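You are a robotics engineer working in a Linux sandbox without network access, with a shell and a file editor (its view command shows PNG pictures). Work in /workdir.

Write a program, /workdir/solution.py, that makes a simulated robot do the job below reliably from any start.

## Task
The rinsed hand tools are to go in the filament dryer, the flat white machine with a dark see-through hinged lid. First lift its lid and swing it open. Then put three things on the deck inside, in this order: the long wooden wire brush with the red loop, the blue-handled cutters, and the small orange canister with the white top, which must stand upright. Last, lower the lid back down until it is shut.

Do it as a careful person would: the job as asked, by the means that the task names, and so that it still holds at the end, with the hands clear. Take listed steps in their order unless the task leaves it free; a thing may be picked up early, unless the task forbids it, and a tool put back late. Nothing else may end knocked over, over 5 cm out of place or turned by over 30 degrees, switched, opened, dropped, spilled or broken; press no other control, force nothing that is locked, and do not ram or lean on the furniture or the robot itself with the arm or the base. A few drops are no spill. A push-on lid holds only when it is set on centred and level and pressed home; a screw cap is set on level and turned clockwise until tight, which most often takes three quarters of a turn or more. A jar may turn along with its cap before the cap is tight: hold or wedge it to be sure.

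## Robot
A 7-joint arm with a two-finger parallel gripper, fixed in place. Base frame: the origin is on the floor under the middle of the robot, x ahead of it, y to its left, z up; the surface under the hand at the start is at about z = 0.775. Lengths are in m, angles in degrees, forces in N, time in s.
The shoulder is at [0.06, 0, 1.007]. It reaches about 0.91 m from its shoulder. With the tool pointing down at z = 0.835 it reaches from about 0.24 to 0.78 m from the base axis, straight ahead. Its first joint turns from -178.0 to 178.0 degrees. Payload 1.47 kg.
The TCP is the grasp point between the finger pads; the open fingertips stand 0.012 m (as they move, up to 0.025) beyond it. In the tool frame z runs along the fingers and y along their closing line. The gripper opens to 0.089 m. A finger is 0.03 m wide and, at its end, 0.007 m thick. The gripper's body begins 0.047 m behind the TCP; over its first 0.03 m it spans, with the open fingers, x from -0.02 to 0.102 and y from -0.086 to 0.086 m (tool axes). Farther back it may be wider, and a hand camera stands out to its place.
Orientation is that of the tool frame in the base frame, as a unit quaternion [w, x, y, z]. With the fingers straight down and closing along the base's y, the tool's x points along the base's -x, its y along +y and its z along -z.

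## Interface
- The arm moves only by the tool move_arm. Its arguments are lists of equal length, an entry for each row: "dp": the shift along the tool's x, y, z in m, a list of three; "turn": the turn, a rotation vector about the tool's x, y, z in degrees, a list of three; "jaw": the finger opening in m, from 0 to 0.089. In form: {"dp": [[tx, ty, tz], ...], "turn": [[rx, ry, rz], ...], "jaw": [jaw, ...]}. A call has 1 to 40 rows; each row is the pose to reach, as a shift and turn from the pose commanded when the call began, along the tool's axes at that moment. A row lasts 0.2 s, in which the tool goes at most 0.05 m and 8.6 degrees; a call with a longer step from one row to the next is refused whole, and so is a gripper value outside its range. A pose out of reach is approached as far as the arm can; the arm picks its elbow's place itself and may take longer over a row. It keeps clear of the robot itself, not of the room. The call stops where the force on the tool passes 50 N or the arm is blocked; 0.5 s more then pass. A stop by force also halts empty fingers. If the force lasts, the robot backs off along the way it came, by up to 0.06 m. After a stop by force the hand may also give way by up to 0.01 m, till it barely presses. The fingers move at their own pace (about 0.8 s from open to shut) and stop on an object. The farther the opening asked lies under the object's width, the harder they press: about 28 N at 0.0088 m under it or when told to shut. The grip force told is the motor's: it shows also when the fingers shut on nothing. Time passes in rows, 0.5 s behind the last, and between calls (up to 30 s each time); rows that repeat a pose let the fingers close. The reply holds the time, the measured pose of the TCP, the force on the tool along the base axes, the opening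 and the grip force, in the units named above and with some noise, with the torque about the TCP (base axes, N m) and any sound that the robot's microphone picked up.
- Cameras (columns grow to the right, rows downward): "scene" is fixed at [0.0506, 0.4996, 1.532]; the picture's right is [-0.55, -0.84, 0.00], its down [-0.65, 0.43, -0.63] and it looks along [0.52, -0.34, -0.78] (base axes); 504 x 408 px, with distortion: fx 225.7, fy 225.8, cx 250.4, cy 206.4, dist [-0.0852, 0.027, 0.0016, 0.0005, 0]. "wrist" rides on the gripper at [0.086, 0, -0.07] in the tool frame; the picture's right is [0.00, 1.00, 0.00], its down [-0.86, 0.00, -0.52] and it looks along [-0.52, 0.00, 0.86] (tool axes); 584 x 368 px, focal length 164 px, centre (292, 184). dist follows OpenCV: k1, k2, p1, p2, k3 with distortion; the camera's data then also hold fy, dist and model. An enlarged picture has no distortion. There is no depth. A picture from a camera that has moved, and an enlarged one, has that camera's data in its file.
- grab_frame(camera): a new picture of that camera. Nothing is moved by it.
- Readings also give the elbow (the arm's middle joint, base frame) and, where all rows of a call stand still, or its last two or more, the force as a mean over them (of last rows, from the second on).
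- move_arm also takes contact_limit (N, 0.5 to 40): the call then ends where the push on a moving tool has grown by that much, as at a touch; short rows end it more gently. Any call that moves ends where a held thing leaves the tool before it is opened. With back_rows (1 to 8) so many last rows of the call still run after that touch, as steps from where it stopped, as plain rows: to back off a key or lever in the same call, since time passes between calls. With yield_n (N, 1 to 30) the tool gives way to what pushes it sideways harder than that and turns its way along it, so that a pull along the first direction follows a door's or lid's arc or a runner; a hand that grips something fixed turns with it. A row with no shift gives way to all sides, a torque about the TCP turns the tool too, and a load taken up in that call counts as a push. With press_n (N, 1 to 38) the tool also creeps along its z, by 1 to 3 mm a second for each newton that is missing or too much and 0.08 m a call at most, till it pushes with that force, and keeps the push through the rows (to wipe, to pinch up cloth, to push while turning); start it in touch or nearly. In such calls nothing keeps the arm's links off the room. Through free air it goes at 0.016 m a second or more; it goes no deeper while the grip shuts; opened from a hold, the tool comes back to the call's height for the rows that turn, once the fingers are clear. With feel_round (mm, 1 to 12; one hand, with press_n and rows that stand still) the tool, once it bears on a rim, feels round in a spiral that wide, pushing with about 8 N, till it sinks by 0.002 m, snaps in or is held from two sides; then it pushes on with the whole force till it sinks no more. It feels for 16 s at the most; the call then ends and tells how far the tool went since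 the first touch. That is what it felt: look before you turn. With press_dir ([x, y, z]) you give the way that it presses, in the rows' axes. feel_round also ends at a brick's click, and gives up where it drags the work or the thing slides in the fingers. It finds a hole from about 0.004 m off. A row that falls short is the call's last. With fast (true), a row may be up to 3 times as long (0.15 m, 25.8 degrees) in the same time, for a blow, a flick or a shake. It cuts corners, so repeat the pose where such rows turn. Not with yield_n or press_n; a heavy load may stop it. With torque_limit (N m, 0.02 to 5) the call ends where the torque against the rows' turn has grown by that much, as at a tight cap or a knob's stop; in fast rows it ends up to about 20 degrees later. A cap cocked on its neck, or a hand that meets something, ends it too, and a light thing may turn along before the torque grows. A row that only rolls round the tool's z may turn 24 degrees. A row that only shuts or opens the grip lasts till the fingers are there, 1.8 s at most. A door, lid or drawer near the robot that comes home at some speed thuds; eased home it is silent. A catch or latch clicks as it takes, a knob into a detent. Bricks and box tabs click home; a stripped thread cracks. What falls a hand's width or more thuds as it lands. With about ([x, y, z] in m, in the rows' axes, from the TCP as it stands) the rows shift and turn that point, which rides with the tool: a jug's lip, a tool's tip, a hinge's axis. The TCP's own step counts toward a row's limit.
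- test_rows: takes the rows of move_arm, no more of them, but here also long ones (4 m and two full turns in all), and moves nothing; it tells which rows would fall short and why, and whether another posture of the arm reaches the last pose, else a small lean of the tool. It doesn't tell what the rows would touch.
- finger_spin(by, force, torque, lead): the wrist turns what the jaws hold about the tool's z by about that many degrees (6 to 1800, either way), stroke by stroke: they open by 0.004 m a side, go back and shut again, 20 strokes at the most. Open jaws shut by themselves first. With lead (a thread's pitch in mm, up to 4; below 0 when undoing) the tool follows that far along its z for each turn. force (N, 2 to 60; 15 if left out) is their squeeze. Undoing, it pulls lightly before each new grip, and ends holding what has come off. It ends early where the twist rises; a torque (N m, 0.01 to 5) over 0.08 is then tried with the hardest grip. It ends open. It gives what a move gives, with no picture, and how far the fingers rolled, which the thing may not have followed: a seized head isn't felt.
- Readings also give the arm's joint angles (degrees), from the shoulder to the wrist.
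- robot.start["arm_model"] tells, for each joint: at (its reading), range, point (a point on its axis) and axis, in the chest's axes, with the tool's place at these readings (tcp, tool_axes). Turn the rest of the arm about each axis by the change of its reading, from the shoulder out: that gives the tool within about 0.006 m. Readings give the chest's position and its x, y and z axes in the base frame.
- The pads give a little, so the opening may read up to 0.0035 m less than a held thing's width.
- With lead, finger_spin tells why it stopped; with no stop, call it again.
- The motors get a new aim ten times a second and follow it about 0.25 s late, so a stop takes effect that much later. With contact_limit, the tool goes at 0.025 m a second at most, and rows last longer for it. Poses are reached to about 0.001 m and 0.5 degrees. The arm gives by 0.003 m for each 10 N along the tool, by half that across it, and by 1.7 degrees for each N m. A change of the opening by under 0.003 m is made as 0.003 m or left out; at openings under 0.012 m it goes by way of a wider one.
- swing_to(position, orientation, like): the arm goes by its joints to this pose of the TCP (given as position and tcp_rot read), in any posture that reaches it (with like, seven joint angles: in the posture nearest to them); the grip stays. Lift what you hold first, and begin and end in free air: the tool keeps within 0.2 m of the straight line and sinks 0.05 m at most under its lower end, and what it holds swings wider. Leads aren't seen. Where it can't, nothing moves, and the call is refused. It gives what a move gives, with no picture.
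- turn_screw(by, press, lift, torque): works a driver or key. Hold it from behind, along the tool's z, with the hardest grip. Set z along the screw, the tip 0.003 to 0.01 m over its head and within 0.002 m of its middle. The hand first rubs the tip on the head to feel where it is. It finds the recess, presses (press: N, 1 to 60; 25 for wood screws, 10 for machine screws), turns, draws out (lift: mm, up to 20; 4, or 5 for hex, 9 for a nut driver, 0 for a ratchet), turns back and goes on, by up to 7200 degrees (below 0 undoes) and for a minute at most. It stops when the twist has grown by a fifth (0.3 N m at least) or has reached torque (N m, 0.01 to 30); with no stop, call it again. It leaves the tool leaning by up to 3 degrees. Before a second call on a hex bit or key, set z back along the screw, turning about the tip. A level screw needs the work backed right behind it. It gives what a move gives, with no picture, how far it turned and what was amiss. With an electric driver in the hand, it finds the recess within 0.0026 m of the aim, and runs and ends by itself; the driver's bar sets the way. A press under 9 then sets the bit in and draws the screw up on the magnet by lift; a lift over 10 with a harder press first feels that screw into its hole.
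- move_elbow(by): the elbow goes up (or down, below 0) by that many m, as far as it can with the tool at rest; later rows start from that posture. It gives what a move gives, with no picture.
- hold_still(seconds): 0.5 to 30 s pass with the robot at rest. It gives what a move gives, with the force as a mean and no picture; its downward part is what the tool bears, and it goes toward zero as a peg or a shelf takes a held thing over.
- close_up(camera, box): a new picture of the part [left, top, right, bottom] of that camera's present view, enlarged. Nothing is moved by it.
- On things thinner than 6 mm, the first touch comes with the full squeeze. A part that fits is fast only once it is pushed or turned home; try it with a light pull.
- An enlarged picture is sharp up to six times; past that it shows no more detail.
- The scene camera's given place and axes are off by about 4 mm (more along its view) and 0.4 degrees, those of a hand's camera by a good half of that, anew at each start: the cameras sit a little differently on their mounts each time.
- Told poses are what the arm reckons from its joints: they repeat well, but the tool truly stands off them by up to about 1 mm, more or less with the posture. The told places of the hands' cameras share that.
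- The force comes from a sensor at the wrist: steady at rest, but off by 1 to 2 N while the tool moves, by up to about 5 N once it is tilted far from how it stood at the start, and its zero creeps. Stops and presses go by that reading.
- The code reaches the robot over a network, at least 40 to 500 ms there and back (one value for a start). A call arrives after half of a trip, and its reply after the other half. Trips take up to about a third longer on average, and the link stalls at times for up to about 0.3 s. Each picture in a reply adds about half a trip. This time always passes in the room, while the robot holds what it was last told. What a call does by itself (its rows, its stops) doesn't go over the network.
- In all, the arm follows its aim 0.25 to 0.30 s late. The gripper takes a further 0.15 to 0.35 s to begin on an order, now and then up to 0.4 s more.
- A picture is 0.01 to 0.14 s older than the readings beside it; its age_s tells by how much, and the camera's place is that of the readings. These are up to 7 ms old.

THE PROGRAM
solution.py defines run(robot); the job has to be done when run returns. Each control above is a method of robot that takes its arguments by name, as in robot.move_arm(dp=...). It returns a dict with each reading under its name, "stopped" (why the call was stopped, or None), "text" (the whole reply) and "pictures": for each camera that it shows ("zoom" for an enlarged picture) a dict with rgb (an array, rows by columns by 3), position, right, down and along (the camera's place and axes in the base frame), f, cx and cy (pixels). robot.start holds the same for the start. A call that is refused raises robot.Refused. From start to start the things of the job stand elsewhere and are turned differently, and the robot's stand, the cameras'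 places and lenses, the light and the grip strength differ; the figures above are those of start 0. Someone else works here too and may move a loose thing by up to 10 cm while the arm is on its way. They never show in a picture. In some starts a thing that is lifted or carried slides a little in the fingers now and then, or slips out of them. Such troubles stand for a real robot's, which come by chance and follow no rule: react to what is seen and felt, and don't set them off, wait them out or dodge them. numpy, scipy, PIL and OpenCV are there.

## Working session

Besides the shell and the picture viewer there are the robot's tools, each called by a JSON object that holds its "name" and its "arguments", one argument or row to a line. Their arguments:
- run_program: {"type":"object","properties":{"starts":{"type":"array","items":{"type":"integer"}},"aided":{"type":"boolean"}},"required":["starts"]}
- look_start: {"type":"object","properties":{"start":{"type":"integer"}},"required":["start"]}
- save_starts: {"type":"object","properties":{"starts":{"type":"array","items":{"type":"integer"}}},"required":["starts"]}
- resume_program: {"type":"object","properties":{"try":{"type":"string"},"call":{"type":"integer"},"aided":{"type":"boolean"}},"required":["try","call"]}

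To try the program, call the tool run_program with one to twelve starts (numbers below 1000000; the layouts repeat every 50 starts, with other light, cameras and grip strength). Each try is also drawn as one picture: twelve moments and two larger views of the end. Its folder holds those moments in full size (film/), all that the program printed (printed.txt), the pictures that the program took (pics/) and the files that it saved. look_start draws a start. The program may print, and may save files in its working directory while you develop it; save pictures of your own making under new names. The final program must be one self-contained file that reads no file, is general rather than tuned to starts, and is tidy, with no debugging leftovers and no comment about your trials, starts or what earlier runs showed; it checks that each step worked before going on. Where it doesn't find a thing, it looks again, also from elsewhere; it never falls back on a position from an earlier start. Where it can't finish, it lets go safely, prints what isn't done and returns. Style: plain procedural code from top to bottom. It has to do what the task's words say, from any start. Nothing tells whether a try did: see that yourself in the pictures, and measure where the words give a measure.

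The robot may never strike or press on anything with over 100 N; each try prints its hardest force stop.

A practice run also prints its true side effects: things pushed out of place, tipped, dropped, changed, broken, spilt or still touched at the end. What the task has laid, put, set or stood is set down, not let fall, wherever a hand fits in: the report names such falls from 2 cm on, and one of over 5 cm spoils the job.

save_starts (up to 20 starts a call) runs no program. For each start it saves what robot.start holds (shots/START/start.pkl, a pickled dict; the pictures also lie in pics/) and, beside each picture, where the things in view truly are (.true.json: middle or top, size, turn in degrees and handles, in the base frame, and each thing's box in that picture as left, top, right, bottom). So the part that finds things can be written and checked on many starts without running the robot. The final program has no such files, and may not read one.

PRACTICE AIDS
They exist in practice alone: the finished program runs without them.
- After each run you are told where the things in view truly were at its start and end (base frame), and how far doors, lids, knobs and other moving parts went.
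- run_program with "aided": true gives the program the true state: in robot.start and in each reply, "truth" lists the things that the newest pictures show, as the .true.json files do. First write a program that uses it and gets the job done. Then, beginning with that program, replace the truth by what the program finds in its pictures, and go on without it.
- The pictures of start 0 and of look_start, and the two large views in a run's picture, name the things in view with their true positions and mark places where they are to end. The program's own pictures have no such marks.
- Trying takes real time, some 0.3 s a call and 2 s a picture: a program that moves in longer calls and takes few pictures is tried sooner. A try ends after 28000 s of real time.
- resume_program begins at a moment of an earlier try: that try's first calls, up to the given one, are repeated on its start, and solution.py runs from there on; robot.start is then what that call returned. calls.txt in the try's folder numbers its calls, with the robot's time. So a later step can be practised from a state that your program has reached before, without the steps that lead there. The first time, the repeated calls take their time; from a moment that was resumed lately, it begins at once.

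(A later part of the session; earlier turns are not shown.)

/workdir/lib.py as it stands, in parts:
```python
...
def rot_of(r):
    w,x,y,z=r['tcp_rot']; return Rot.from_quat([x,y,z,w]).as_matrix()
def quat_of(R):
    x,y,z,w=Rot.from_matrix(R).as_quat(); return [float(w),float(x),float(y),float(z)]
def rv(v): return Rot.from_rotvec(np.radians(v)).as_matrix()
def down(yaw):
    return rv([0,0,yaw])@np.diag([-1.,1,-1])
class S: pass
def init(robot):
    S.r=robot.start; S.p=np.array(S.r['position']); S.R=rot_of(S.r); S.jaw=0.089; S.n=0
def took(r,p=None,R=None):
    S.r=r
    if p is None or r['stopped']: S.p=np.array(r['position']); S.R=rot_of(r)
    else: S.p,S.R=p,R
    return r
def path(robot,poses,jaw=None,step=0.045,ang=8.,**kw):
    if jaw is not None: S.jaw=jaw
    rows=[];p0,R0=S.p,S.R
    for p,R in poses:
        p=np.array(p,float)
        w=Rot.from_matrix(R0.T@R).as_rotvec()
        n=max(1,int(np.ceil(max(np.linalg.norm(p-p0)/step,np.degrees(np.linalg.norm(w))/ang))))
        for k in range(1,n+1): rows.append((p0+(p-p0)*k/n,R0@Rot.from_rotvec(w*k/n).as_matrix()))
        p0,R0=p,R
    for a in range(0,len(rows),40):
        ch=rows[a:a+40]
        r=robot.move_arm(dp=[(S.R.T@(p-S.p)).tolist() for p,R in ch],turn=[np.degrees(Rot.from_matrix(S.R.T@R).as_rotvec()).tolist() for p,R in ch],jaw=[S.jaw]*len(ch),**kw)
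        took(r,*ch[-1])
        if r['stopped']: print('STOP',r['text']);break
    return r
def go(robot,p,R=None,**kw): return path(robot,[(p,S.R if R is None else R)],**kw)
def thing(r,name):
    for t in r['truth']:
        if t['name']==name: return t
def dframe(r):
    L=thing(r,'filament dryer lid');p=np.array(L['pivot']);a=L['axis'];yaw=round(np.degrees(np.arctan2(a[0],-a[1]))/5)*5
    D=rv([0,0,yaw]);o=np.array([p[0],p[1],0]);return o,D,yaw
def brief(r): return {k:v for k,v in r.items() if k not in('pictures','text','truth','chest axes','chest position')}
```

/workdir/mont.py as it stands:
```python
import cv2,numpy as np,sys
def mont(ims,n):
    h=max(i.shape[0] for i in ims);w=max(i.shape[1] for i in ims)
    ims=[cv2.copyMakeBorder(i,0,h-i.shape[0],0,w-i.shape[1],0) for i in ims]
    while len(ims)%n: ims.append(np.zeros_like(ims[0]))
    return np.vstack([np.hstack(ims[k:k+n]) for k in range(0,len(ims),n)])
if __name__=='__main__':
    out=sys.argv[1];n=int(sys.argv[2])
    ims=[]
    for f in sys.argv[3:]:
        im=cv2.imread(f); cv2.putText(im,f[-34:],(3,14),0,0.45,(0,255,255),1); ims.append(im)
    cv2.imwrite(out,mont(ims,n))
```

View /workdir/v/m1.png

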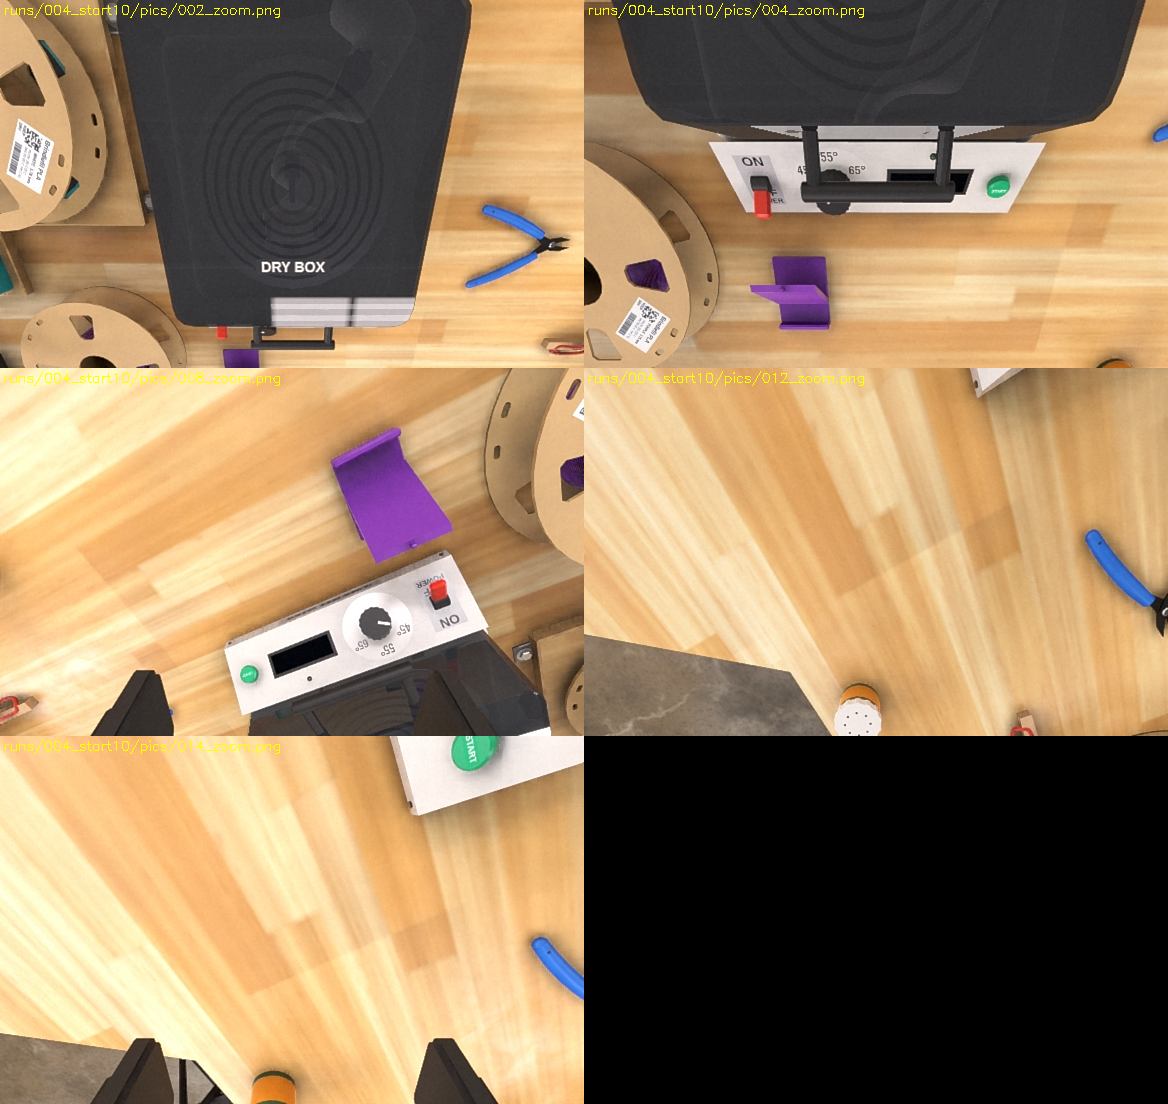

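```bash
cd /workdir; cat >> lib.py <<'E'
class K: pass
def kinit(start):
    m=start['arm_model'];K.at=np.array(m['at']);K.lo,K.hi=np.array(m['range']).T
    K.pt=np.array(m['point'])+np.array(start['chest position']);K.ax=np.array(m['axis']);K.ax/=np.linalg.norm(K.ax,axis=1)[:,None]
    K.tcp=np.array(m['tcp'])+np.array(start['chest position']);K.R=Rot.from_matrix(np.array(m['tool_axes']).T).as_matrix()
def fk(q):
    Rs=Rot.from_rotvec(K.ax*np.radians(np.asarray(q)-K.at)[:,None]).as_matrix()
    R=np.eye(3);t=np.zeros(3);P=[];A=[]
    for i in range(7):
        P.append(R@K.pt[i]+t);A.append(R@K.ax[i])
        t=t+R@(K.pt[i]-Rs[i]@K.pt[i]);R=R@Rs[i]
    return R@K.tcp+t,R@K.R,np.array(P),np.array(A)
def ik(p,R,q,it=60,mar=3,ref=None):
    q=np.array(q,float)
    for k in range(it):
        pp,RR,P,A=fk(q)
        e=np.r_[p-pp,0.3*Rot.from_matrix(R@RR.T).as_rotvec()]
        if np.linalg.norm(e)<2e-4 and (ref is None or k>8): return q,True
        J=np.vstack([np.cross(A,pp-P).T,0.3*A.T])
        Jp=J.T@np.linalg.inv(J@J.T+2e-4*np.eye(6))
        dq=Jp@e
        if ref is not None and k<8: dq+=0.5*(np.eye(7)-np.linalg.pinv(J)@J)@np.radians(np.array(ref)-q)
        dq*=min(1,0.35/max(1e-9,np.abs(dq).max()))
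        q=np.clip(q+np.degrees(dq),K.lo+mar,K.hi-mar)
    return q,False
E
python3 - <<'E'
import sys;sys.path.insert(0,'/workdir')
from lib import *
np.set_printoptions(precision=4,suppress=True,linewidth=150)
for i in (0,10,15):
    s=pickle.load(open(f'shots/{i}/start.pkl','rb'));kinit(s)
    p,R,P,A=fk(np.zeros(7));print(p,R,P,A,K.lo,K.hi,sep='\n')
print(fk([-23.5, 35.9, 2.0, 53.1, -1.2, 91.1, 158.1]))
E
```

```text
[-0.0411  0.0002  1.8894]
[[-1. -0. -0.]
 [ 0. -1.  0.]
 [-0.  0.  1.]]
[[ 0.0601  0.0001  1.0071]
 [ 0.0601  0.0001  1.0071]
 [ 0.0601  0.0002  1.3001]
 [ 0.1126  0.      1.3001]
 [ 0.035   0.0001  1.6426]
 [ 0.035   0.0001  1.6426]
 [-0.0411  0.0001  1.7396]]
[[ 0.      0.      1.    ]
 [ 0.0001  1.      0.    ]
 [ 0.     -0.      1.    ]
 [ 0.0001  1.     -0.    ]
 [-0.0001 -0.      1.    ]
 [ 0.0001  1.      0.    ]
 [-0.      0.      1.    ]]
[-175. -116. -175.   -3. -175.  -95. -175.]
[175. 118. 175. 181. 175. 178. 175.]
[-0.0411  0.0001  1.8893]
[[-1.     -0.0002 -0.    ]
 [ 0.0002 -1.      0.0001]
 [-0.      0.0001  1.    ]]
[[ 0.06    0.      1.0069]
 [ 0.06    0.      1.0069]
 [ 0.06    0.      1.2999]
 [ 0.1125  0.      1.2999]
 [ 0.035  -0.      1.6424]
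 [ 0.035  -0.      1.6424]
 [-0.041   0.      1.7395]]
[[ 0.      0.      1.    ]
 [-0.0001  1.      0.    ]
 [-0.0001  0.      1.    ]
 [ 0.      1.      0.    ]
 [-0.0001 -0.0001  1.    ]
 [ 0.0001  1.      0.    ]
 [-0.      0.0001  1.    ]]
[-175. -116. -175.   -3. -175.  -95. -175.]
[175. 118. 175. 181. 175. 178. 175.]
[-0.0412 -0.0001  1.8893]
[[-1.     -0.     -0.0001]
 [ 0.     -1.     -0.    ]
 [-0.0001 -0.      1.    ]]
[[ 0.0598  0.      1.0069]
 [ 0.0598  0.      1.0069]
 [ 0.0598 -0.      1.2999]
 [ 0.1123 -0.0001  1.2999]
 [ 0.0348 -0.0001  1.6424]
 [ 0.0348 -0.0001  1.6424]
 [-0.0412 -0.0001  1.7395]]
[[ 0.      0.      1.    ]
 [ 0.      1.      0.    ]
 [-0.0001  0.      1.    ]
 [ 0.0001  1.     -0.    ]
 [ 0.0001 -0.      1.    ]
 [ 0.0001  1.     -0.    ]
 [-0.0001 -0.      1.    ]]
[-175. -116. -175.   -3. -175.  -95. -175.]
[175. 118. 175. 181. 175. 178. 175.]
(array([ 0.6431, -0.2409,  1.0501]), array([[-1.    ,  0.0002, -0.0015],
       [ 0.0002,  1.    ,  0.    ],
       [ 0.0015,  0.    , -1.    ]]), array([[ 0.0598,  0.    ,  1.0069],
       [ 0.0598,  0.    ,  1.0069],
       [ 0.2173, -0.0685,  1.2443],
       [ 0.257 , -0.0838,  1.2135],
       [ 0.5729, -0.2126,  1.297 ],
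       [ 0.5729, -0.2126,  1.297 ],
       [ 0.6433, -0.2409,  1.1999]]), array([[ 0.    ,  0.    ,  1.    ],
       [ 0.3988,  0.917 ,  0.    ],
       [ 0.5377, -0.2338,  0.8101],
       [ 0.3727,  0.9277,  0.0204],
       [ 0.9276, -0.3731,  0.0177],
       [ 0.3731,  0.9278, -0.0005],
       [-0.0015,  0.    , -1.    ]]))
```

```bash
cd /workdir; python3 - <<'E'
s=open('lib.py').read()
s=s.replace("if p is None or r['stopped']:","if p is None or r['stopped'] or short(r):")
s=s.replace("if r['stopped']: print('STOP',r['text']);break","if r['stopped'] or short(r): print('STOP',r['text']);break")
s=s.replace("class S: pass","class S: pass\ndef short(r): return any(k.startswith('out of reach') for k in r)")
s+='''
def frame(z,x):
    z=np.array(z,float);z/=np.linalg.norm(z);x=np.array(x,float);x-=z*(x@z);x/=np.linalg.norm(x)
    return np.column_stack([x,np.cross(z,x),z])
def proj(pic,P):
    d=np.atleast_2d(P)-pic['position'];z=d@pic['along'];x=d@pic['right']/z;y=d@pic['down']/z
    if 'dist' in pic:
        k1,k2,p1,p2,k3=pic['dist'];r2=x*x+y*y;g=1+k1*r2+k2*r2*r2+k3*r2**3
        x,y=x*g+2*p1*x*y+p2*(r2+2*x*x),y*g+p1*(r2+2*y*y)+2*p2*x*y
    return np.column_stack([pic['cx']+pic['f']*x,pic['cy']+pic.get('fy',pic['f'])*y])
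def wristcam():
    p=np.array(S.r['position']);R=rot_of(S.r)
    return dict(position=p+R@[.086,0,-.07],right=R[:,1],down=R@[-.856,0,-.517],along=R@[-.517,0,.856],f=164,cx=292,cy=184)
def zoom(robot,cam,P,k):
    pic=wristcam() if cam=='wrist' else robot.start['pictures']['scene']
    W,H=(584,368) if cam=='wrist' else pic['rgb'].shape[1::-1]
    x,y=proj(pic,P)[0];w,h=W/k,H/k
    x=np.clip(x-w/2,0,W-w);y=np.clip(y-h/2,0,H-h)
    r=robot.close_up(camera=cam,box=[int(x),int(y),int(x+w),int(y+h)])
    S.z=r
    return r['pictures']['zoom']
'''
open('lib.py','w').write(s)
E
cat > e1.py <<'E'
def run(robot):
    init(robot);kinit(robot.start)
    o,D,yaw=dframe(robot.start)
    W=lambda *a:o+D@np.array(a)
    r=go(robot,W(.2,.2,1.1),down(yaw+45))
    r=go(robot,W(.2,.25,.92),down(yaw+90)); print(brief(r))
    zoom(robot,'scene',W(.2,.25,1.0),5)
    r=go(robot,W(.2,.25,.92),down(yaw+90),jaw=0.0); r=robot.hold_still(seconds=1);print(brief(r))
    zoom(robot,'scene',W(.2,.25,1.0),5)
    robot.grab_frame(camera='wrist')
    r=go(robot,W(.2,.25,.92),down(yaw+170)); print(brief(r))
    zoom(robot,'scene',W(.2,.25,1.0),5)
    r=go(robot,W(.339,.40,.92),down(yaw+90),jaw=0.089); print(brief(r))
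    zoom(robot,'wrist',W(.339,.46,.78),1.5)
    r=go(robot,W(.339,.56,.92),down(yaw+90)); print(brief(r))
    zoom(robot,'wrist',W(.339,.48,.78),1.5)
    zoom(robot,'wrist',W(.339,.40,.78),3)
    r=go(robot,W(.28,.42,.9),down(yaw)); print(brief(r))
    zoom(robot,'wrist',W(.339,.42,.78),2)
    r=go(robot,W(.25,.25,.90),down(yaw)); print(brief(r))
    r=go(robot,W(.25,.25,.90),D@frame([0,-.6,-1],[0,1,0])); print(brief(r))
    zoom(robot,'wrist',W(.15,.0,.87),1.5)
    r=go(robot,W(.30,.22,.86),D@frame([0,-.8,-1],[0,1,0])); print(brief(r))
    zoom(robot,'wrist',W(.25,.0,.87),2.5)
E
cat lib.py e1.py > solution.py
```

```text
(no output)
```

{"name": "run_program", "arguments": {
  "starts": [10],
  "aided": true
}}

```text
start 10: the program ran to its end; ended at 27 s after 21 calls; force stops 0; side effects: none; picture: runs/005_start10/film.png
truly, at the start (base frame, m): filament dryer lid middle [0.42, -0.24, 0.888], turned to -0.0 degrees (shut 0.0, open 100.0); brass brush middle [0.623, 0.244, 0.788], turned 0.0 degrees; flush cutters middle [0.503, 0.057, 0.78], turned 3.0 degrees; spent desiccant canister middle [0.773, 0.051, 0.801], turned 158.0 degrees; filament dryer plug middle [0.24, -0.14, 0.83], turned -6.0 degrees
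truly, at the end (base frame, m): filament dryer lid middle [0.42, -0.24, 0.888], turned to -0.0 degrees (shut 0.0, open 100.0); brass brush middle [0.623, 0.244, 0.788], turned 0.0 degrees; flush cutters middle [0.503, 0.057, 0.78], turned 3.0 degrees; spent desiccant canister middle [0.773, 0.051, 0.801], turned 158.0 degrees; flush cutters handle middle [0.453, 0.037, 0.78], turned to -0.0 degrees (shut 0.0, open 19.0); filament dryer start button middle [0.568, -0.142, 0.819], slid to -0.0 (shut 0.0, open 0.004); filament dryer middle [0.435, -0.24, 0.808], turned 90.0 degrees; isopropyl bottle middle [0.293, 0.162, 0.854], turned 91.0 degrees; red filament spool middle [0.523, 0.326, 0.808], turned -12.0 degrees; filament dryer plug middle [0.24, -0.14, 0.83], turned -6.0 degrees; untrimmed phone stand middle [0.67, -0.32, 0.815], turned 90.0 degrees; yellow filament spool middle [0.728, 0.324, 0.808], turned -39.0 degrees; grey filament spool middle [0.322, 0.314, 0.808], turned -10.0 degrees; filament dryer cord middle [0.24, -0.287, 0.79]
truly, parts that move: filament dryer lid turns from 0 (shut) to 100 (open) degrees: -0 at the start, -0 to -0 on the way, -0 at the end; flush cutters handle turns from 0 (shut) to 19 (open) degrees: -0 at the start, -0 to -0 on the way, -0 at the end; filament dryer start button slides from 0 (shut) to 4 (open) mm: -0 at the start, -0 to -0 on the way, -0 at the end
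1.0, 0.001], 'wrist_force': [0.1, 0.2, 0.4], 'ft_torque': [-0.04, 0.02, 0.0], 'gripper_width': 0.0889, 'finger_force': 0.1, 'joint angles': [75.5, 24.3, -80.2, 121.2, 28.8, 57.8, 159.9], 'elbow': [0.1418, 0.112, 1.27], "joints allow a turn about the tool's z of": [30.0, -350.0]}
STOP clock: 25.5
position: [0.534, 0.0102, 0.8994]
tcp_rot: [0.095, 0.341, 0.931, -0.095]
wrist_force: [-0.2, -0.1, 0.1]
ft_torque: [0.01, -0.03, 0.01]
gripper_width: 0.0889
finger_force: 0.0
joint angles: [74.0, 107.0, -116.5, 121.2, 85.9, 106.8, 175.2]
elbow: [0.1842, 0.2631, 0.9439]
out of reach, approached as far as the arm can: row 6 (row 6: joint 7 at its end (1 is at the shoulder); short by 0.0 m and 4.0 degrees)
joints allow a turn about the tool's z of: [0.0, -350.0]
chest position: [-0.0, 0.0, 1.0069]
chest axes: [[1.0, 0.0, 0.0], [0.0, 1.0, 0.0], [0.0, 0.0, 1.0]]
{'stopped': None, 'clock': 25.5, 'position': [0.534, 0.0102, 0.8994], 'tcp_rot': [0.095, 0.341, 0.931, -0.095], 'wrist_force': [-0.2, -0.1, 0.1], 'ft_torque': [0.01, -0.03, 0.01], 'gripper_width': 0.0889, 'finger_force': 0.0, 'joint angles': [74.0, 107.0, -116.5, 121.2, 85.9, 106.8, 175.2], 'elbow': [0.1842, 0.2631, 0.9439], 'out of reach, approached as far as the arm can': 'row 6 (row 6: joint 7 at its end (1 is at the shoulder); short by 0.0 m and 4.0 degrees)', "joints allow a turn about the tool's z of": [0.0, -350.0]}
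STOP clock: 26.6
position: [0.5343, 0.0094, 0.8995]
tcp_rot: [0.094, 0.341, 0.931, -0.093]
wrist_force: [-0.4, 0.1, 0.1]
ft_torque: [-0.03, -0.06, 0.01]
gripper_width: 0.0889
finger_force: 0.1
joint angles: [73.9, 106.8, -116.5, 121.0, 85.9, 106.7, 175.2]
elbow: [0.185, 0.2631, 0.945]
out of reach, approached as far as the arm can: row 1 (row 1: joint 7 at its end (1 is at the shoulder); short by 0.01 m and 8.0 degrees)
joints allow a turn about the tool's z of: [0.0, -350.0]
chest position: [-0.0, 0.0, 1.0069]
chest axes: [[1.0, 0.0, 0.0], [0.0, 1.0, 0.0], [0.0, 0.0, 1.0]]
{'stopped': None, 'clock': 26.6, 'position': [0.5343, 0.0094, 0.8995], 'tcp_rot': [0.094, 0.341, 0.931, -0.093], 'wrist_force': [-0.4, 0.1, 0.1], 'ft_torque': [-0.03, -0.06, 0.01], 'gripper_width': 0.0889, 'finger_force': 0.1, 'joint angles': [73.9, 106.8, -116.5, 121.0, 85.9, 106.7, 175.2], 'elbow': [0.185, 0.2631, 0.945], 'out of reach, approached as far as the arm can': 'row 1 (row 1: joint 7 at its end (1 is at the shoulder); short by 0.01 m and 8.0 degrees)', "joints allow a turn about the tool's z of": [0.0, -350.0]}
```

```bash
cd /workdir; python3 mont.py v/m1.png 3 runs/005_start10/pics/*zoom.png runs/005_start10/pics/0{0[1-9],1*}_wrist.png 2>&1 | tail -1; ls runs/005_start10/pics/*png; grep -o "'joint angles[^]]*]" runs/005_start10/printed.txt
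```

```text
AttributeError: 'NoneType' object has no attribute 'shape'
runs/005_start10/pics/000_scene.png
runs/005_start10/pics/000_wrist.png
runs/005_start10/pics/003_zoom.png
runs/005_start10/pics/007_zoom.png
runs/005_start10/pics/008_wrist.png
runs/005_start10/pics/011_zoom.png
runs/005_start10/pics/013_zoom.png
runs/005_start10/pics/016_zoom.png
runs/005_start10/pics/017_zoom.png
runs/005_start10/pics/019_zoom.png
runs/005_start10/pics/023_zoom.png
runs/005_start10/pics/025_zoom.png
'joint angles': [-12.4, -5.4, 13.6, 131.0, 1.5, 54.3, 90.2]
'joint angles': [-12.5, -5.6, 13.5, 131.2, 1.7, 54.3, 90.1]
'joint angles': [-8.1, -5.5, 9.2, 131.1, 1.1, 54.3, 10.4]
'joint angles': [8.0, 24.8, 9.6, 92.3, -4.5, 63.4, 109.0]
'joint angles': [22.4, 38.7, 10.8, 70.5, -7.2, 71.3, 123.4]
'joint angles': [77.1, 34.8, -68.4, 106.1, 35.9, 64.5, 175.4]
'joint angles': [75.5, 24.3, -80.2, 121.2, 28.8, 57.8, 159.9]
'joint angles': [74.0, 107.0, -116.5, 121.2, 85.9, 106.8, 175.2]
'joint angles': [73.9, 106.8, -116.5, 121.0, 85.9, 106.7, 175.2]
```

```bash
cd /workdir; python3 mont.py v/m1.png 3 runs/005_start10/pics/*zoom.png runs/005_start10/pics/008_wrist.png
```

```text
(no output)
```

View /workdir/v/m1.png

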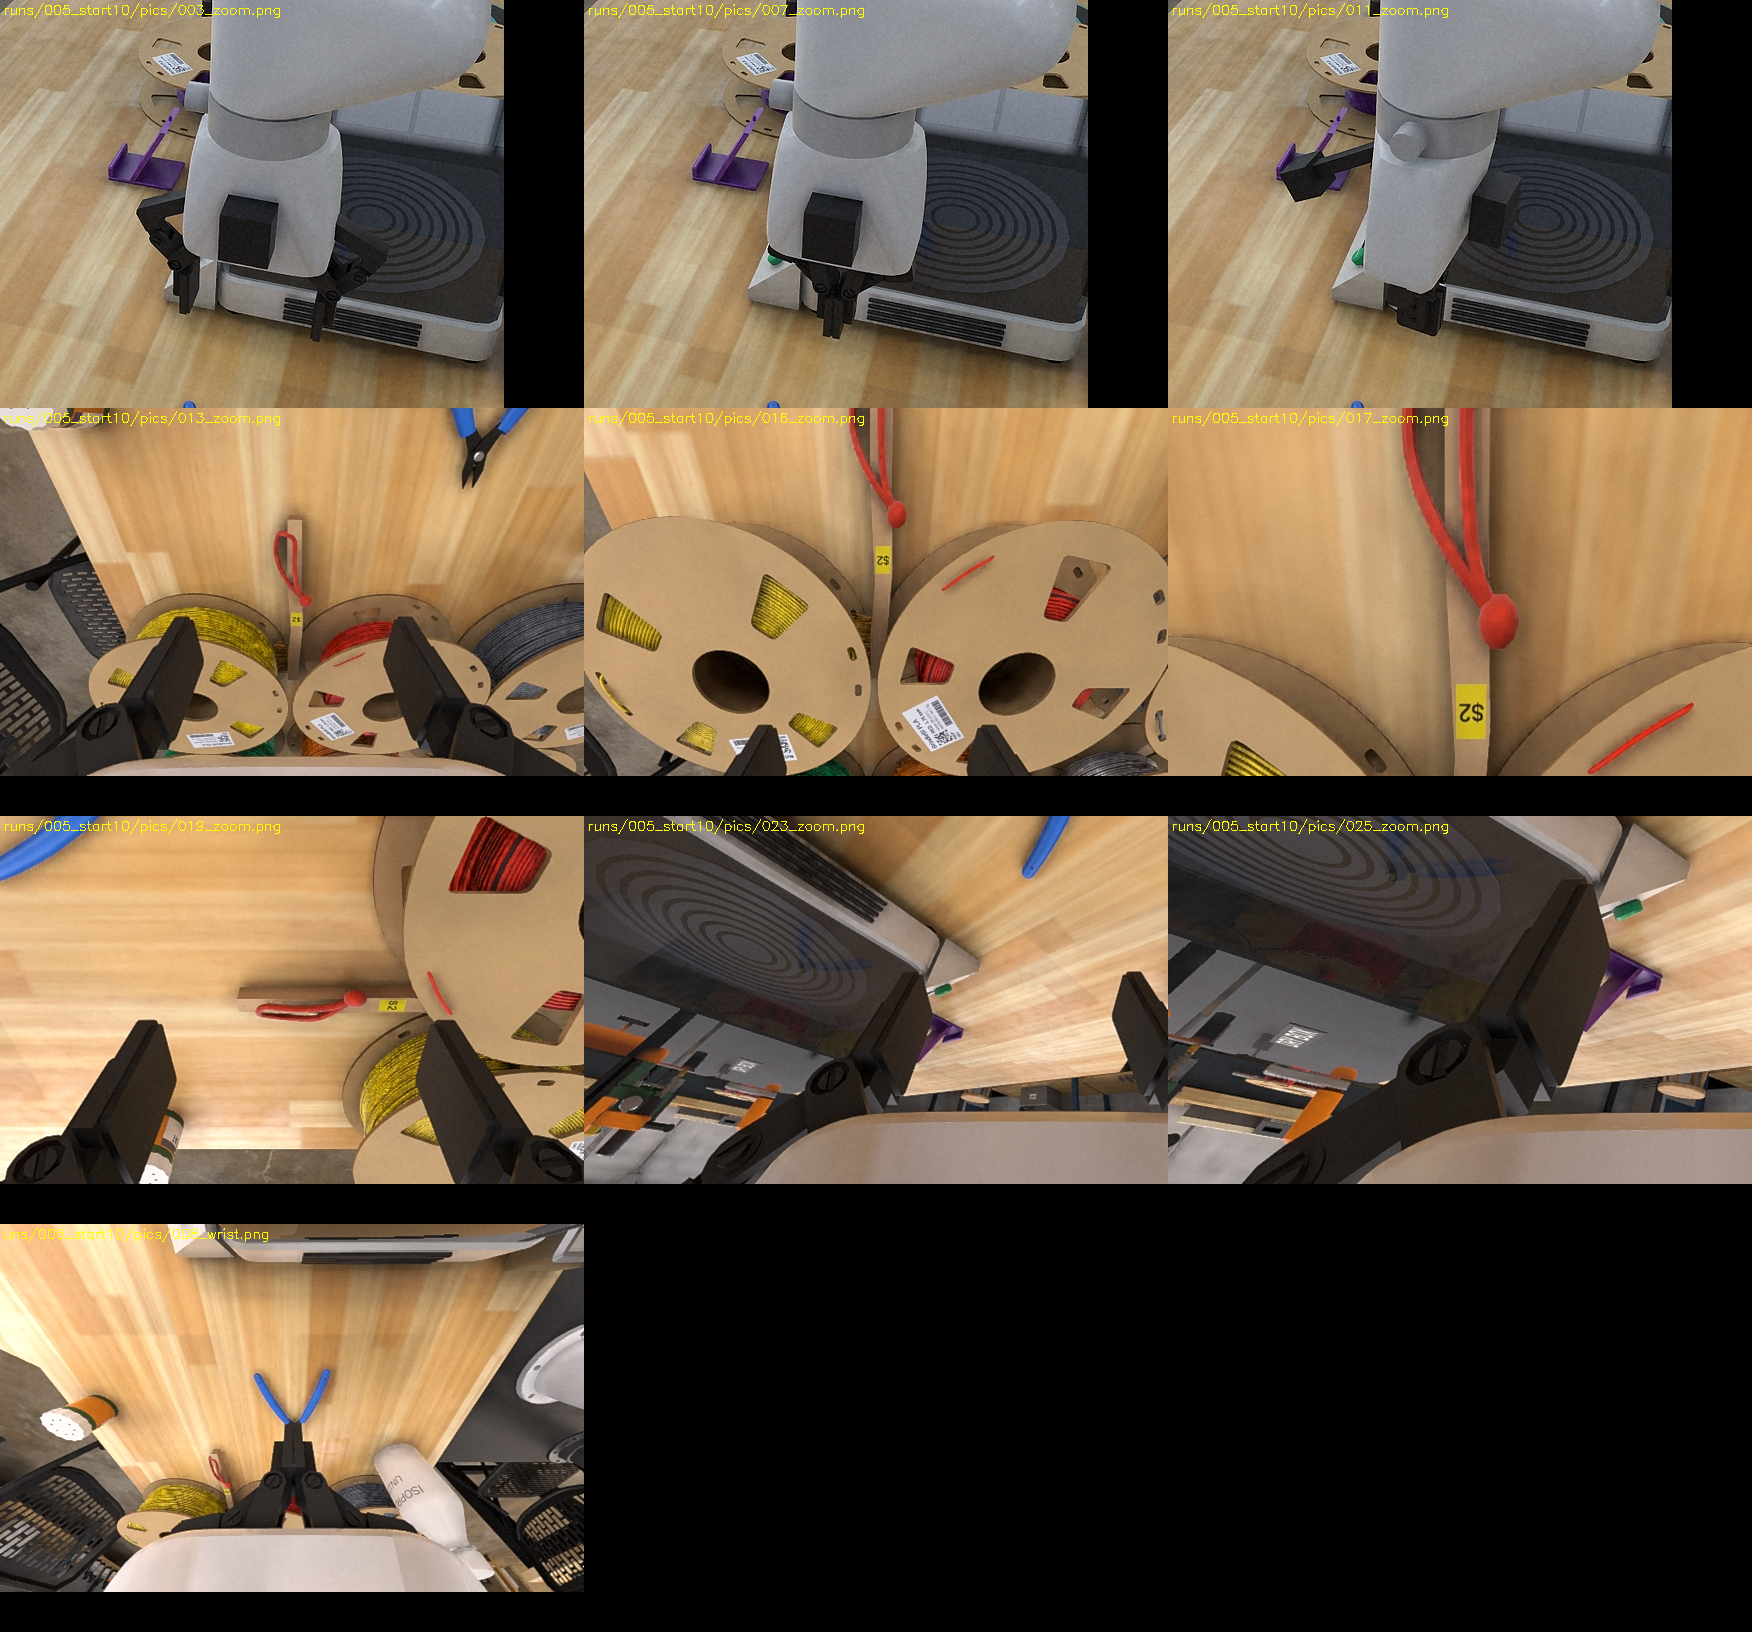

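```bash
cd /workdir; cat > vt.py <<'E'
import json,cv2,numpy as np
from lib import *
from mont import mont
np.set_printoptions(precision=4,suppress=True,linewidth=170)
def load(f):
    f=f.replace('.png','')
    p=json.load(open(f+'.json'))
    for k in('position','right','down','along'): p[k]=np.array(p[k])
    p['rgb']=cv2.imread(f+'.png')[...,::-1].copy();return p
def ray(p,x,y):
    d=p['along']+p['right']*(x-p['cx'])/p['f']+p['down']*(y-p['cy'])/p['f'];return d/np.linalg.norm(d)
def tri(*obs):
    A=np.zeros((3,3));b=np.zeros(3)
    for p,x,y in obs:
        d=ray(p,x,y);M=np.eye(3)-np.outer(d,d);A+=M;b+=M@p['position']
    X=np.linalg.solve(A,b);return X,[np.round(proj(p,X)[0]-[x,y],1) for p,x,y in obs]
def hit(p,x,y,z,ax=2):
    d=ray(p,x,y);return p['position']+d*(z-p['position'][ax])/d[ax]
def rect(p,O,ea,eb,ra,rb,res=0.0005,grid=0.02):
    a=np.arange(ra[0],ra[1],res);b=np.arange(rb[0],rb[1],res)
    A,B=np.meshgrid(a,b);P=np.array(O)+A.reshape(-1,1)*np.array(ea)+B.reshape(-1,1)*np.array(eb)
    uv=proj(p,P).astype(np.float32);uv[(P-p['position'])@p['along']<0.01]=-9
    im=cv2.remap(p['rgb'][...,::-1].copy(),uv[:,0].reshape(A.shape),uv[:,1].reshape(A.shape),cv2.INTER_CUBIC)
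    if grid:
        ov=im.copy()
        for g in np.arange(np.ceil(ra[0]/grid),ra[1]/grid)*grid:
            x=int(round((g-ra[0])/res));cv2.line(ov,(x,0),(x,9999),(0,255,0),1);cv2.putText(im,f'{g*100:.0f}',(x+1,10),0,.35,(255,255,0),1)
        for g in np.arange(np.ceil(rb[0]/grid),rb[1]/grid)*grid:
            x=int(round((g-rb[0])/res));cv2.line(ov,(0,x),(9999,x),(0,255,0),1);cv2.putText(im,f'{g*100:.0f}',(0,x-1),0,.35,(255,255,0),1)
        im=cv2.addWeighted(im,.75,ov,.25,0)
    return im
E
python3 - <<'E'
from vt import *
a=load('runs/004_start10/pics/002_zoom');b=load('runs/004_start10/pics/004_zoom')
O=np.array([.284,-.24,0])
print('bar end R',tri((a,334,345),(b,955-584,192)))
print('bar end L',tri((a,251,345),(b,801-584,192)))
print('corner R',tri((a,406,326),(b,1078-584,121)))
print('corner L',tri((a,182,326),(b,664-584,121)))
print('button',tri((b,998-584,186),(load('runs/004_start10/pics/008_zoom'),248,674-368)))
c=load('runs/005_start10/pics/023_zoom')
ims=[rect(a,O+[0,0,.94],[0,1,0],[1,0,0],(-.16,.16),(-.02,.32)),rect(b,O+[0,0,.94],[0,1,0],[1,0,0],(-.16,.16),(-.02,.32)),rect(b,O+[0,0,.887],[0,1,0],[1,0,0],(-.16,.16),(-.02,.32))]
cv2.imwrite('v/m1.png',mont(ims,3))
E
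```

```text
bar end R (array([ 0.5696, -0.1912,  0.8878]), [array([0.7, 0.2]), array([-1.3, -0.2])])
bar end L (array([ 0.5698, -0.2873,  0.8872]), [array([-0.2,  0.1]), array([ 0.5, -0.1])])
corner R (array([ 0.5362, -0.1262,  0.9045]), [array([-5.3, -1.9]), array([11.2,  2. ])])
corner L (array([ 0.5363, -0.3529,  0.9081]), [array([ 1.3, -0.5]), array([-2.8,  0.7])])
button (array([ 0.569 , -0.1409,  0.8185]), [array([0.4, 0.1]), array([ 0.3, -0.1])])
```

View /workdir/v/m1.png

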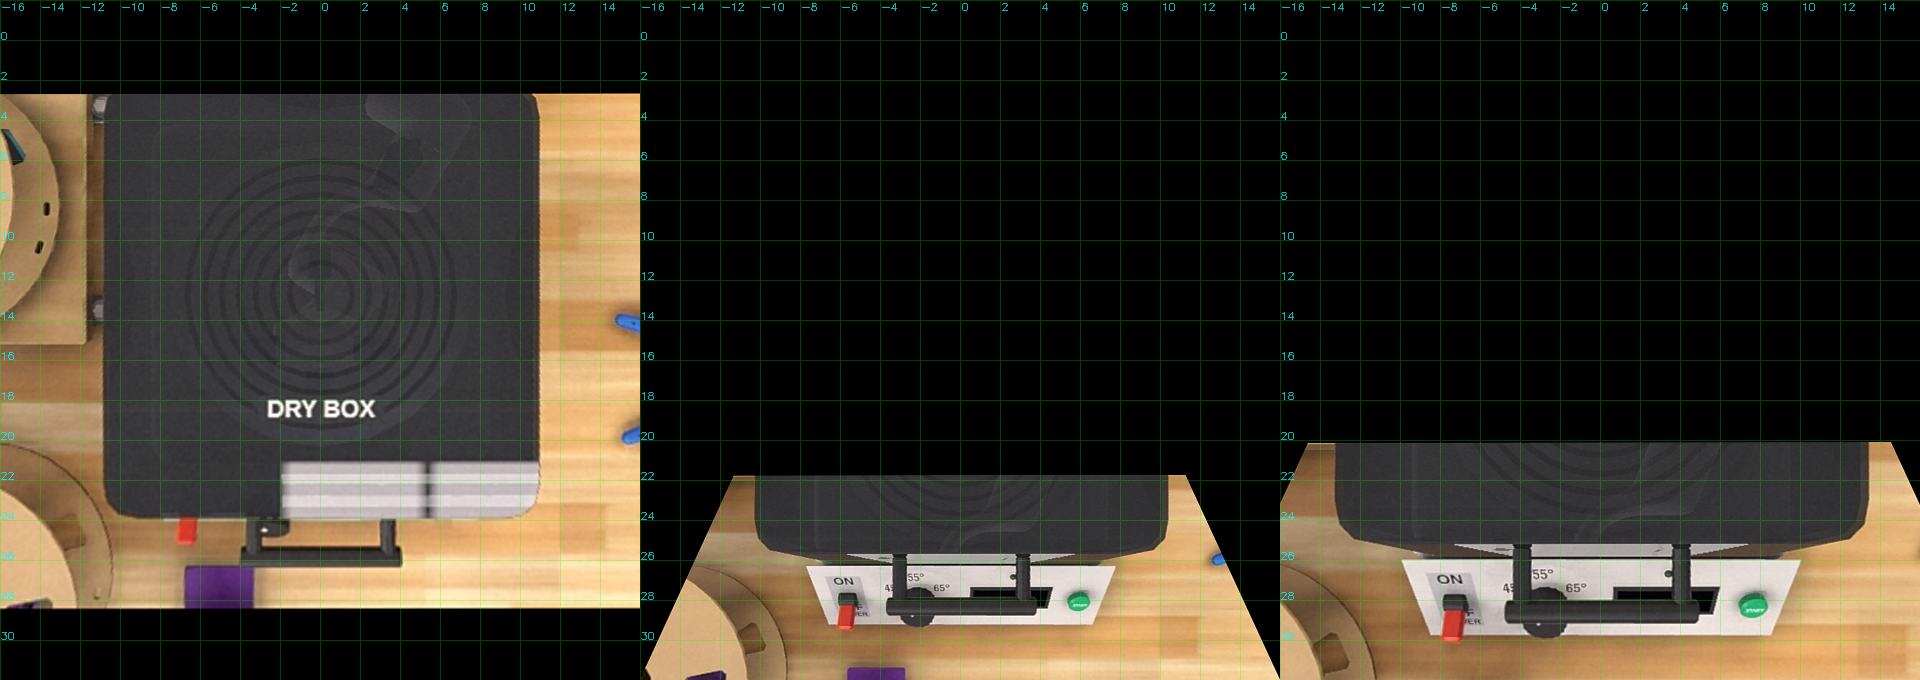

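```bash
cd /workdir; cat >> lib.py <<'E'
def posture(p,R,j7=None):
    """elbow-up joint angles"""
    best=None
    az=np.degrees(np.arctan2(p[1],p[0]-.06))
    yaw=np.degrees(np.arctan2(-R[0,1],R[1,1]))
    q7=(az-yaw)%360-180
    q=np.array([az,10,0,80,0,90,np.clip(q7,-165,165)],float)
    for it in range(60):
        pp,RR,P,A=fk(q)
        e=np.r_[p-pp,0.3*Rot.from_matrix(R@RR.T).as_rotvec()]
        if np.linalg.norm(e)<2e-4: return q
        J=np.vstack([np.cross(A,pp-P).T,0.3*A.T]);J[:,2]=0
        dq=J.T@np.linalg.solve(J@J.T+2e-4*np.eye(6),e)
        dq*=min(1,0.35/max(1e-9,np.abs(dq).max()))
        q=np.clip(q+np.degrees(dq),K.lo+3,K.hi-3)
    return None
def swing(robot,p,R):
    q=posture(p,R);print('swing',q)
    r=robot.swing_to(position=list(map(float,p)),orientation=quat_of(R),like=q.tolist())
    return took(r,np.array(p),R)
def st(tag,r=None):
    r=r or S.r
    L=thing(r,'filament dryer lid') if 'truth' in r else None
    print(tag,'t',r['clock'],'p',r['position'],'F',r['wrist_force'],'T',r['ft_torque'],'w',r['gripper_width'],r['finger_force'],'q',r['joint angles'],r['stopped'],[(k,v) for k,v in r.items() if 'sound' in k or 'hear' in k],L and L['now'])
E
cat > e1.py <<'E'
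def run(robot):
    init(robot);kinit(robot.start)
    o,D,yaw=dframe(robot.start)
    W=lambda *a:o+D@np.array(a)
    R0=down(yaw+90)
    swing(robot,W(.285,0,1.05),R0);st('above')
    go(robot,W(.285,0,.94),jaw=.026);st('near')
    robot.grab_frame(camera='wrist')
    go(robot,W(.285,0,.895),contact_limit=6);st('at')
    robot.grab_frame(camera='wrist')
    path(robot,[(S.p,S.R)],jaw=0);st('grip')
    robot.grab_frame(camera='wrist')
    def pose(th):
        h=W(0,0,.827)+D@rv([0,-th,0])@[.285,0,.06]
        R=D@rv([0,-th*.15,0])@D.T@R0
        return h-R[:,2]*.008,R
    for a in range(0,100,10):
        path(robot,[pose(t) for t in np.linspace(a,min(a+10,98),4)[1:]]);st(a+10)
        if a in(20,60,90):
            r=robot.grab_frame(camera='wrist');print(thing(r,'filament dryer lid'))
    path(robot,[(S.p,S.R)],jaw=0.03);st('open')
    go(robot,S.p-S.R[:,2]*.06);st('off')
    r=robot.grab_frame(camera='scene');print(r['truth'])
    go(robot,W(.15,0,1.18),R0,jaw=.089)
    go(robot,W(.15,0.06,1.0),R0);st('look')
    r=robot.grab_frame(camera='wrist');print(r['truth'])
    zoom(robot,'wrist',W(.13,0,.83),1.4)
    go(robot,W(.22,0.0,1.0),down(yaw+180));st('look')
    zoom(robot,'wrist',W(.13,0,.83),1.4)
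    go(robot,W(.22,0.0,.92),down(yaw+180));st('look')
    r=robot.grab_frame(camera='wrist')
    zoom(robot,'scene',W(.10,0,.9),5)
E
cat lib.py e1.py > solution.py
```

```text
(no output)
```

{"name": "run_program", "arguments": {
  "starts": [10],
  "aided": true
}}

```text
start 10: the program ran to its end; ended at 36 s after 32 calls; force stops 0; side effects: none; picture: runs/006_start10/film.png
truly, at the start (base frame, m): filament dryer lid middle [0.42, -0.24, 0.888], turned to -0.0 degrees (shut 0.0, open 100.0); brass brush middle [0.623, 0.244, 0.788], turned 0.0 degrees; flush cutters middle [0.503, 0.057, 0.78], turned 3.0 degrees; spent desiccant canister middle [0.773, 0.051, 0.801], turned 158.0 degrees; filament dryer plug middle [0.24, -0.14, 0.83], turned -6.0 degrees
truly, at the end (base frame, m): filament dryer lid middle [0.223, -0.239, 0.971], turned to 89.6 degrees (shut 0.0, open 100.0); brass brush middle [0.623, 0.244, 0.788], turned 0.0 degrees; filament dryer deck top [0.411, -0.24, 0.83], turned 90.0 degrees; flush cutters middle [0.503, 0.057, 0.78], turned 3.0 degrees; spent desiccant canister middle [0.773, 0.051, 0.801], turned 158.0 degrees; filament dryer heat dial middle [0.568, -0.277, 0.823], turned to 0.0 degrees (shut 0.0, open 120.0); filament dryer middle [0.43, -0.24, 0.811], turned 90.0 degrees; filament dryer start button middle [0.565, -0.143, 0.818], slid to -0.0 (shut 0.0, open 0.004); filament dryer power switch middle [0.575, -0.336, 0.821], turned to -0.0 degrees (shut 0.0, open 44.0); untrimmed phone stand middle [0.67, -0.32, 0.815], turned 90.0 degrees; filament dryer plug middle [0.24, -0.14, 0.83], turned -6.0 degrees; flush cutters handle middle [0.453, 0.037, 0.78], turned to -0.0 degrees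 (shut 0.0, open 19.0); purple filament spool middle [0.635, -0.505, 0.808], turned 0.0 degrees; empty spool middle [0.35, -0.534, 0.836], turned 10.0 degrees; winder take up turntable middle [0.35, -0.534, 0.8], turned to -0.0 degrees (shut 0.0, open 360.0); spool winder crank middle [0.533, -0.65, 0.894], turned to -0.0 degrees (shut 0.0, open 360.0)
truly, parts that move: filament dryer lid turns from 0 (shut) to 100 (open) degrees: -0 at the start, -0 to 100 on the way, 89.6 at the end; flush cutters handle turns from 0 (shut) to 19 (open) degrees: -0 at the start, -0 to -0 on the way, -0 at the end; spool winder crank turns from 0 (shut) to 360 (open) degrees: -0 at the start, -0 to -0 on the way, -0 at the end; winder take up turntable turns from 0 (shut) to 360 (open) degrees: -0 at the start, -0 to -0 on the way, -0 at the end; filament dryer heat dial turns from 0 (shut) to 120 (open) degrees: 0 at the start, 0 to 0 on the way, 0 at the end; filament dryer power switch turns from 0 (shut) to 44 (open) degrees: -0 at the start, -0 to -0 on the way, -0 at the end; filament dryer start button slides from 0 (shut) to 4 (open) mm: -0 at the start, -0 to -0 on the way, -0 at the end
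flush cutters', 'centre': [0.503, 0.057, 0.78], 'size': [0.061, 0.122, 0.01], 'yaw': 3.0, 'tilt': 0, 'foot_top_z': [0.775, 0.785]}, {'name': 'spent desiccant canister', 'centre': [0.773, 0.051, 0.801], 'size': [0.045, 0.045, 0.052], 'yaw': 158.0, 'tilt': 0, 'foot_top_z': [0.775, 0.827]}, {'name': 'filament dryer', 'centre': [0.43, -0.24, 0.811], 'size': [0.25, 0.311, 0.066], 'yaw': 90.0, 'tilt': 1, 'foot_top_z': [0.774, 0.848]}, {'name': 'filament dryer start button', 'centre': [0.565, -0.143, 0.818], 'handles': [[0.568, -0.143, 0.821]], 'moves': 'slides', 'axis': [-0.73, 0.01, -0.69], 'now': -0.0, 'shut_open': [0.0, 0.004]}, {'name': 'filament dryer heat dial', 'centre': [0.568, -0.277, 0.823], 'handles': [[0.57, -0.277, 0.824]], 'moves': 'turns', 'axis': [-0.73, 0.01, -0.69], 'pivot': [0.56, -0.277, 0.815], 'now': 0.0, 'shut_open': [0.0, 120.0]}, {'name': 'filament dryer plug', 'centre': [0.24, -0.14, 0.83], 'size': [0.028, 0.032, 0.026], 'yaw': -6.0, 'tilt': 0, 'foot_top_z': [0.817, 0.843]}, {'name': 'filament dryer power switch', 'centre': [0.575, -0.336, 0.821], 'handles': [[0.579, -0.336, 0.823]], 'moves': 'turns', 'axis': [-0.01, -1.0, 0.0], 'pivot': [0.56, -0.336, 0.815], 'now': -0.0, 'shut_open': [0.0, 44.0]}, {'name': 'flush cutters handle', 'centre': [0.453, 0.037, 0.78], 'moves': 'turns', 'axis': [0.0, 0.0, 1.0], 'pivot': [0.479, 0.093, 0.775], 'now': -0.0, 'shut_open': [0.0, 19.0]}, {'name': 'untrimmed phone stand', 'centre': [0.67, -0.32, 0.815], 'size': [0.055, 0.075, 0.081], 'yaw': 90.0, 'tilt': 0, 'foot_top_z': [0.775, 0.856]}, {'name': 'isopropyl bottle cap', 'centre': [0.293, 0.162, 0.928], 'size': [0.034, 0.034, 0.016], 'yaw': 91.0, 'tilt': 0, 'foot_top_z': [0.92, 0.936]}, {'name': 'empty spool', 'centre': [0.35, -0.534, 0.836], 'size': [0.2, 0.2, 0.066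], 'yaw': 10.0, 'tilt': 0, 'foot_top_z': [0.803, 0.869]}, {'name': 'isopropyl bottle', 'centre': [0.293, 0.162, 0.854], 'size': [0.076, 0.076, 0.158], 'yaw': 91.0, 'tilt': 0, 'foot_top_z': [0.775, 0.933]}, {'name': 'winder take up turntable', 'centre': [0.35, -0.534, 0.8], 'moves': 'turns', 'axis': [0.0, 0.0, 1.0], 'pivot': [0.35, -0.534, 0.795], 'now': -0.0, 'shut_open': [0.0, 360.0]}]
look t 33.8 p [0.5045, -0.24, 1.0003] F [-0.2, 0.1, 0.3] T [-0.04, -0.03, 0.01] w 0.0889 0.1 q [-24.7, 5.6, -3.8, 104.8, 0.4, 69.6, -28.9] None [] 89.6
look t 35.1 p [0.5045, -0.2404, 0.9202] F [-0.2, 0.2, 0.3] T [-0.05, -0.04, -0.01] w 0.0889 0.0 q [-24.6, 9.4, -4.0, 113.5, 0.8, 57.2, -29.0] None [] 89.6
```

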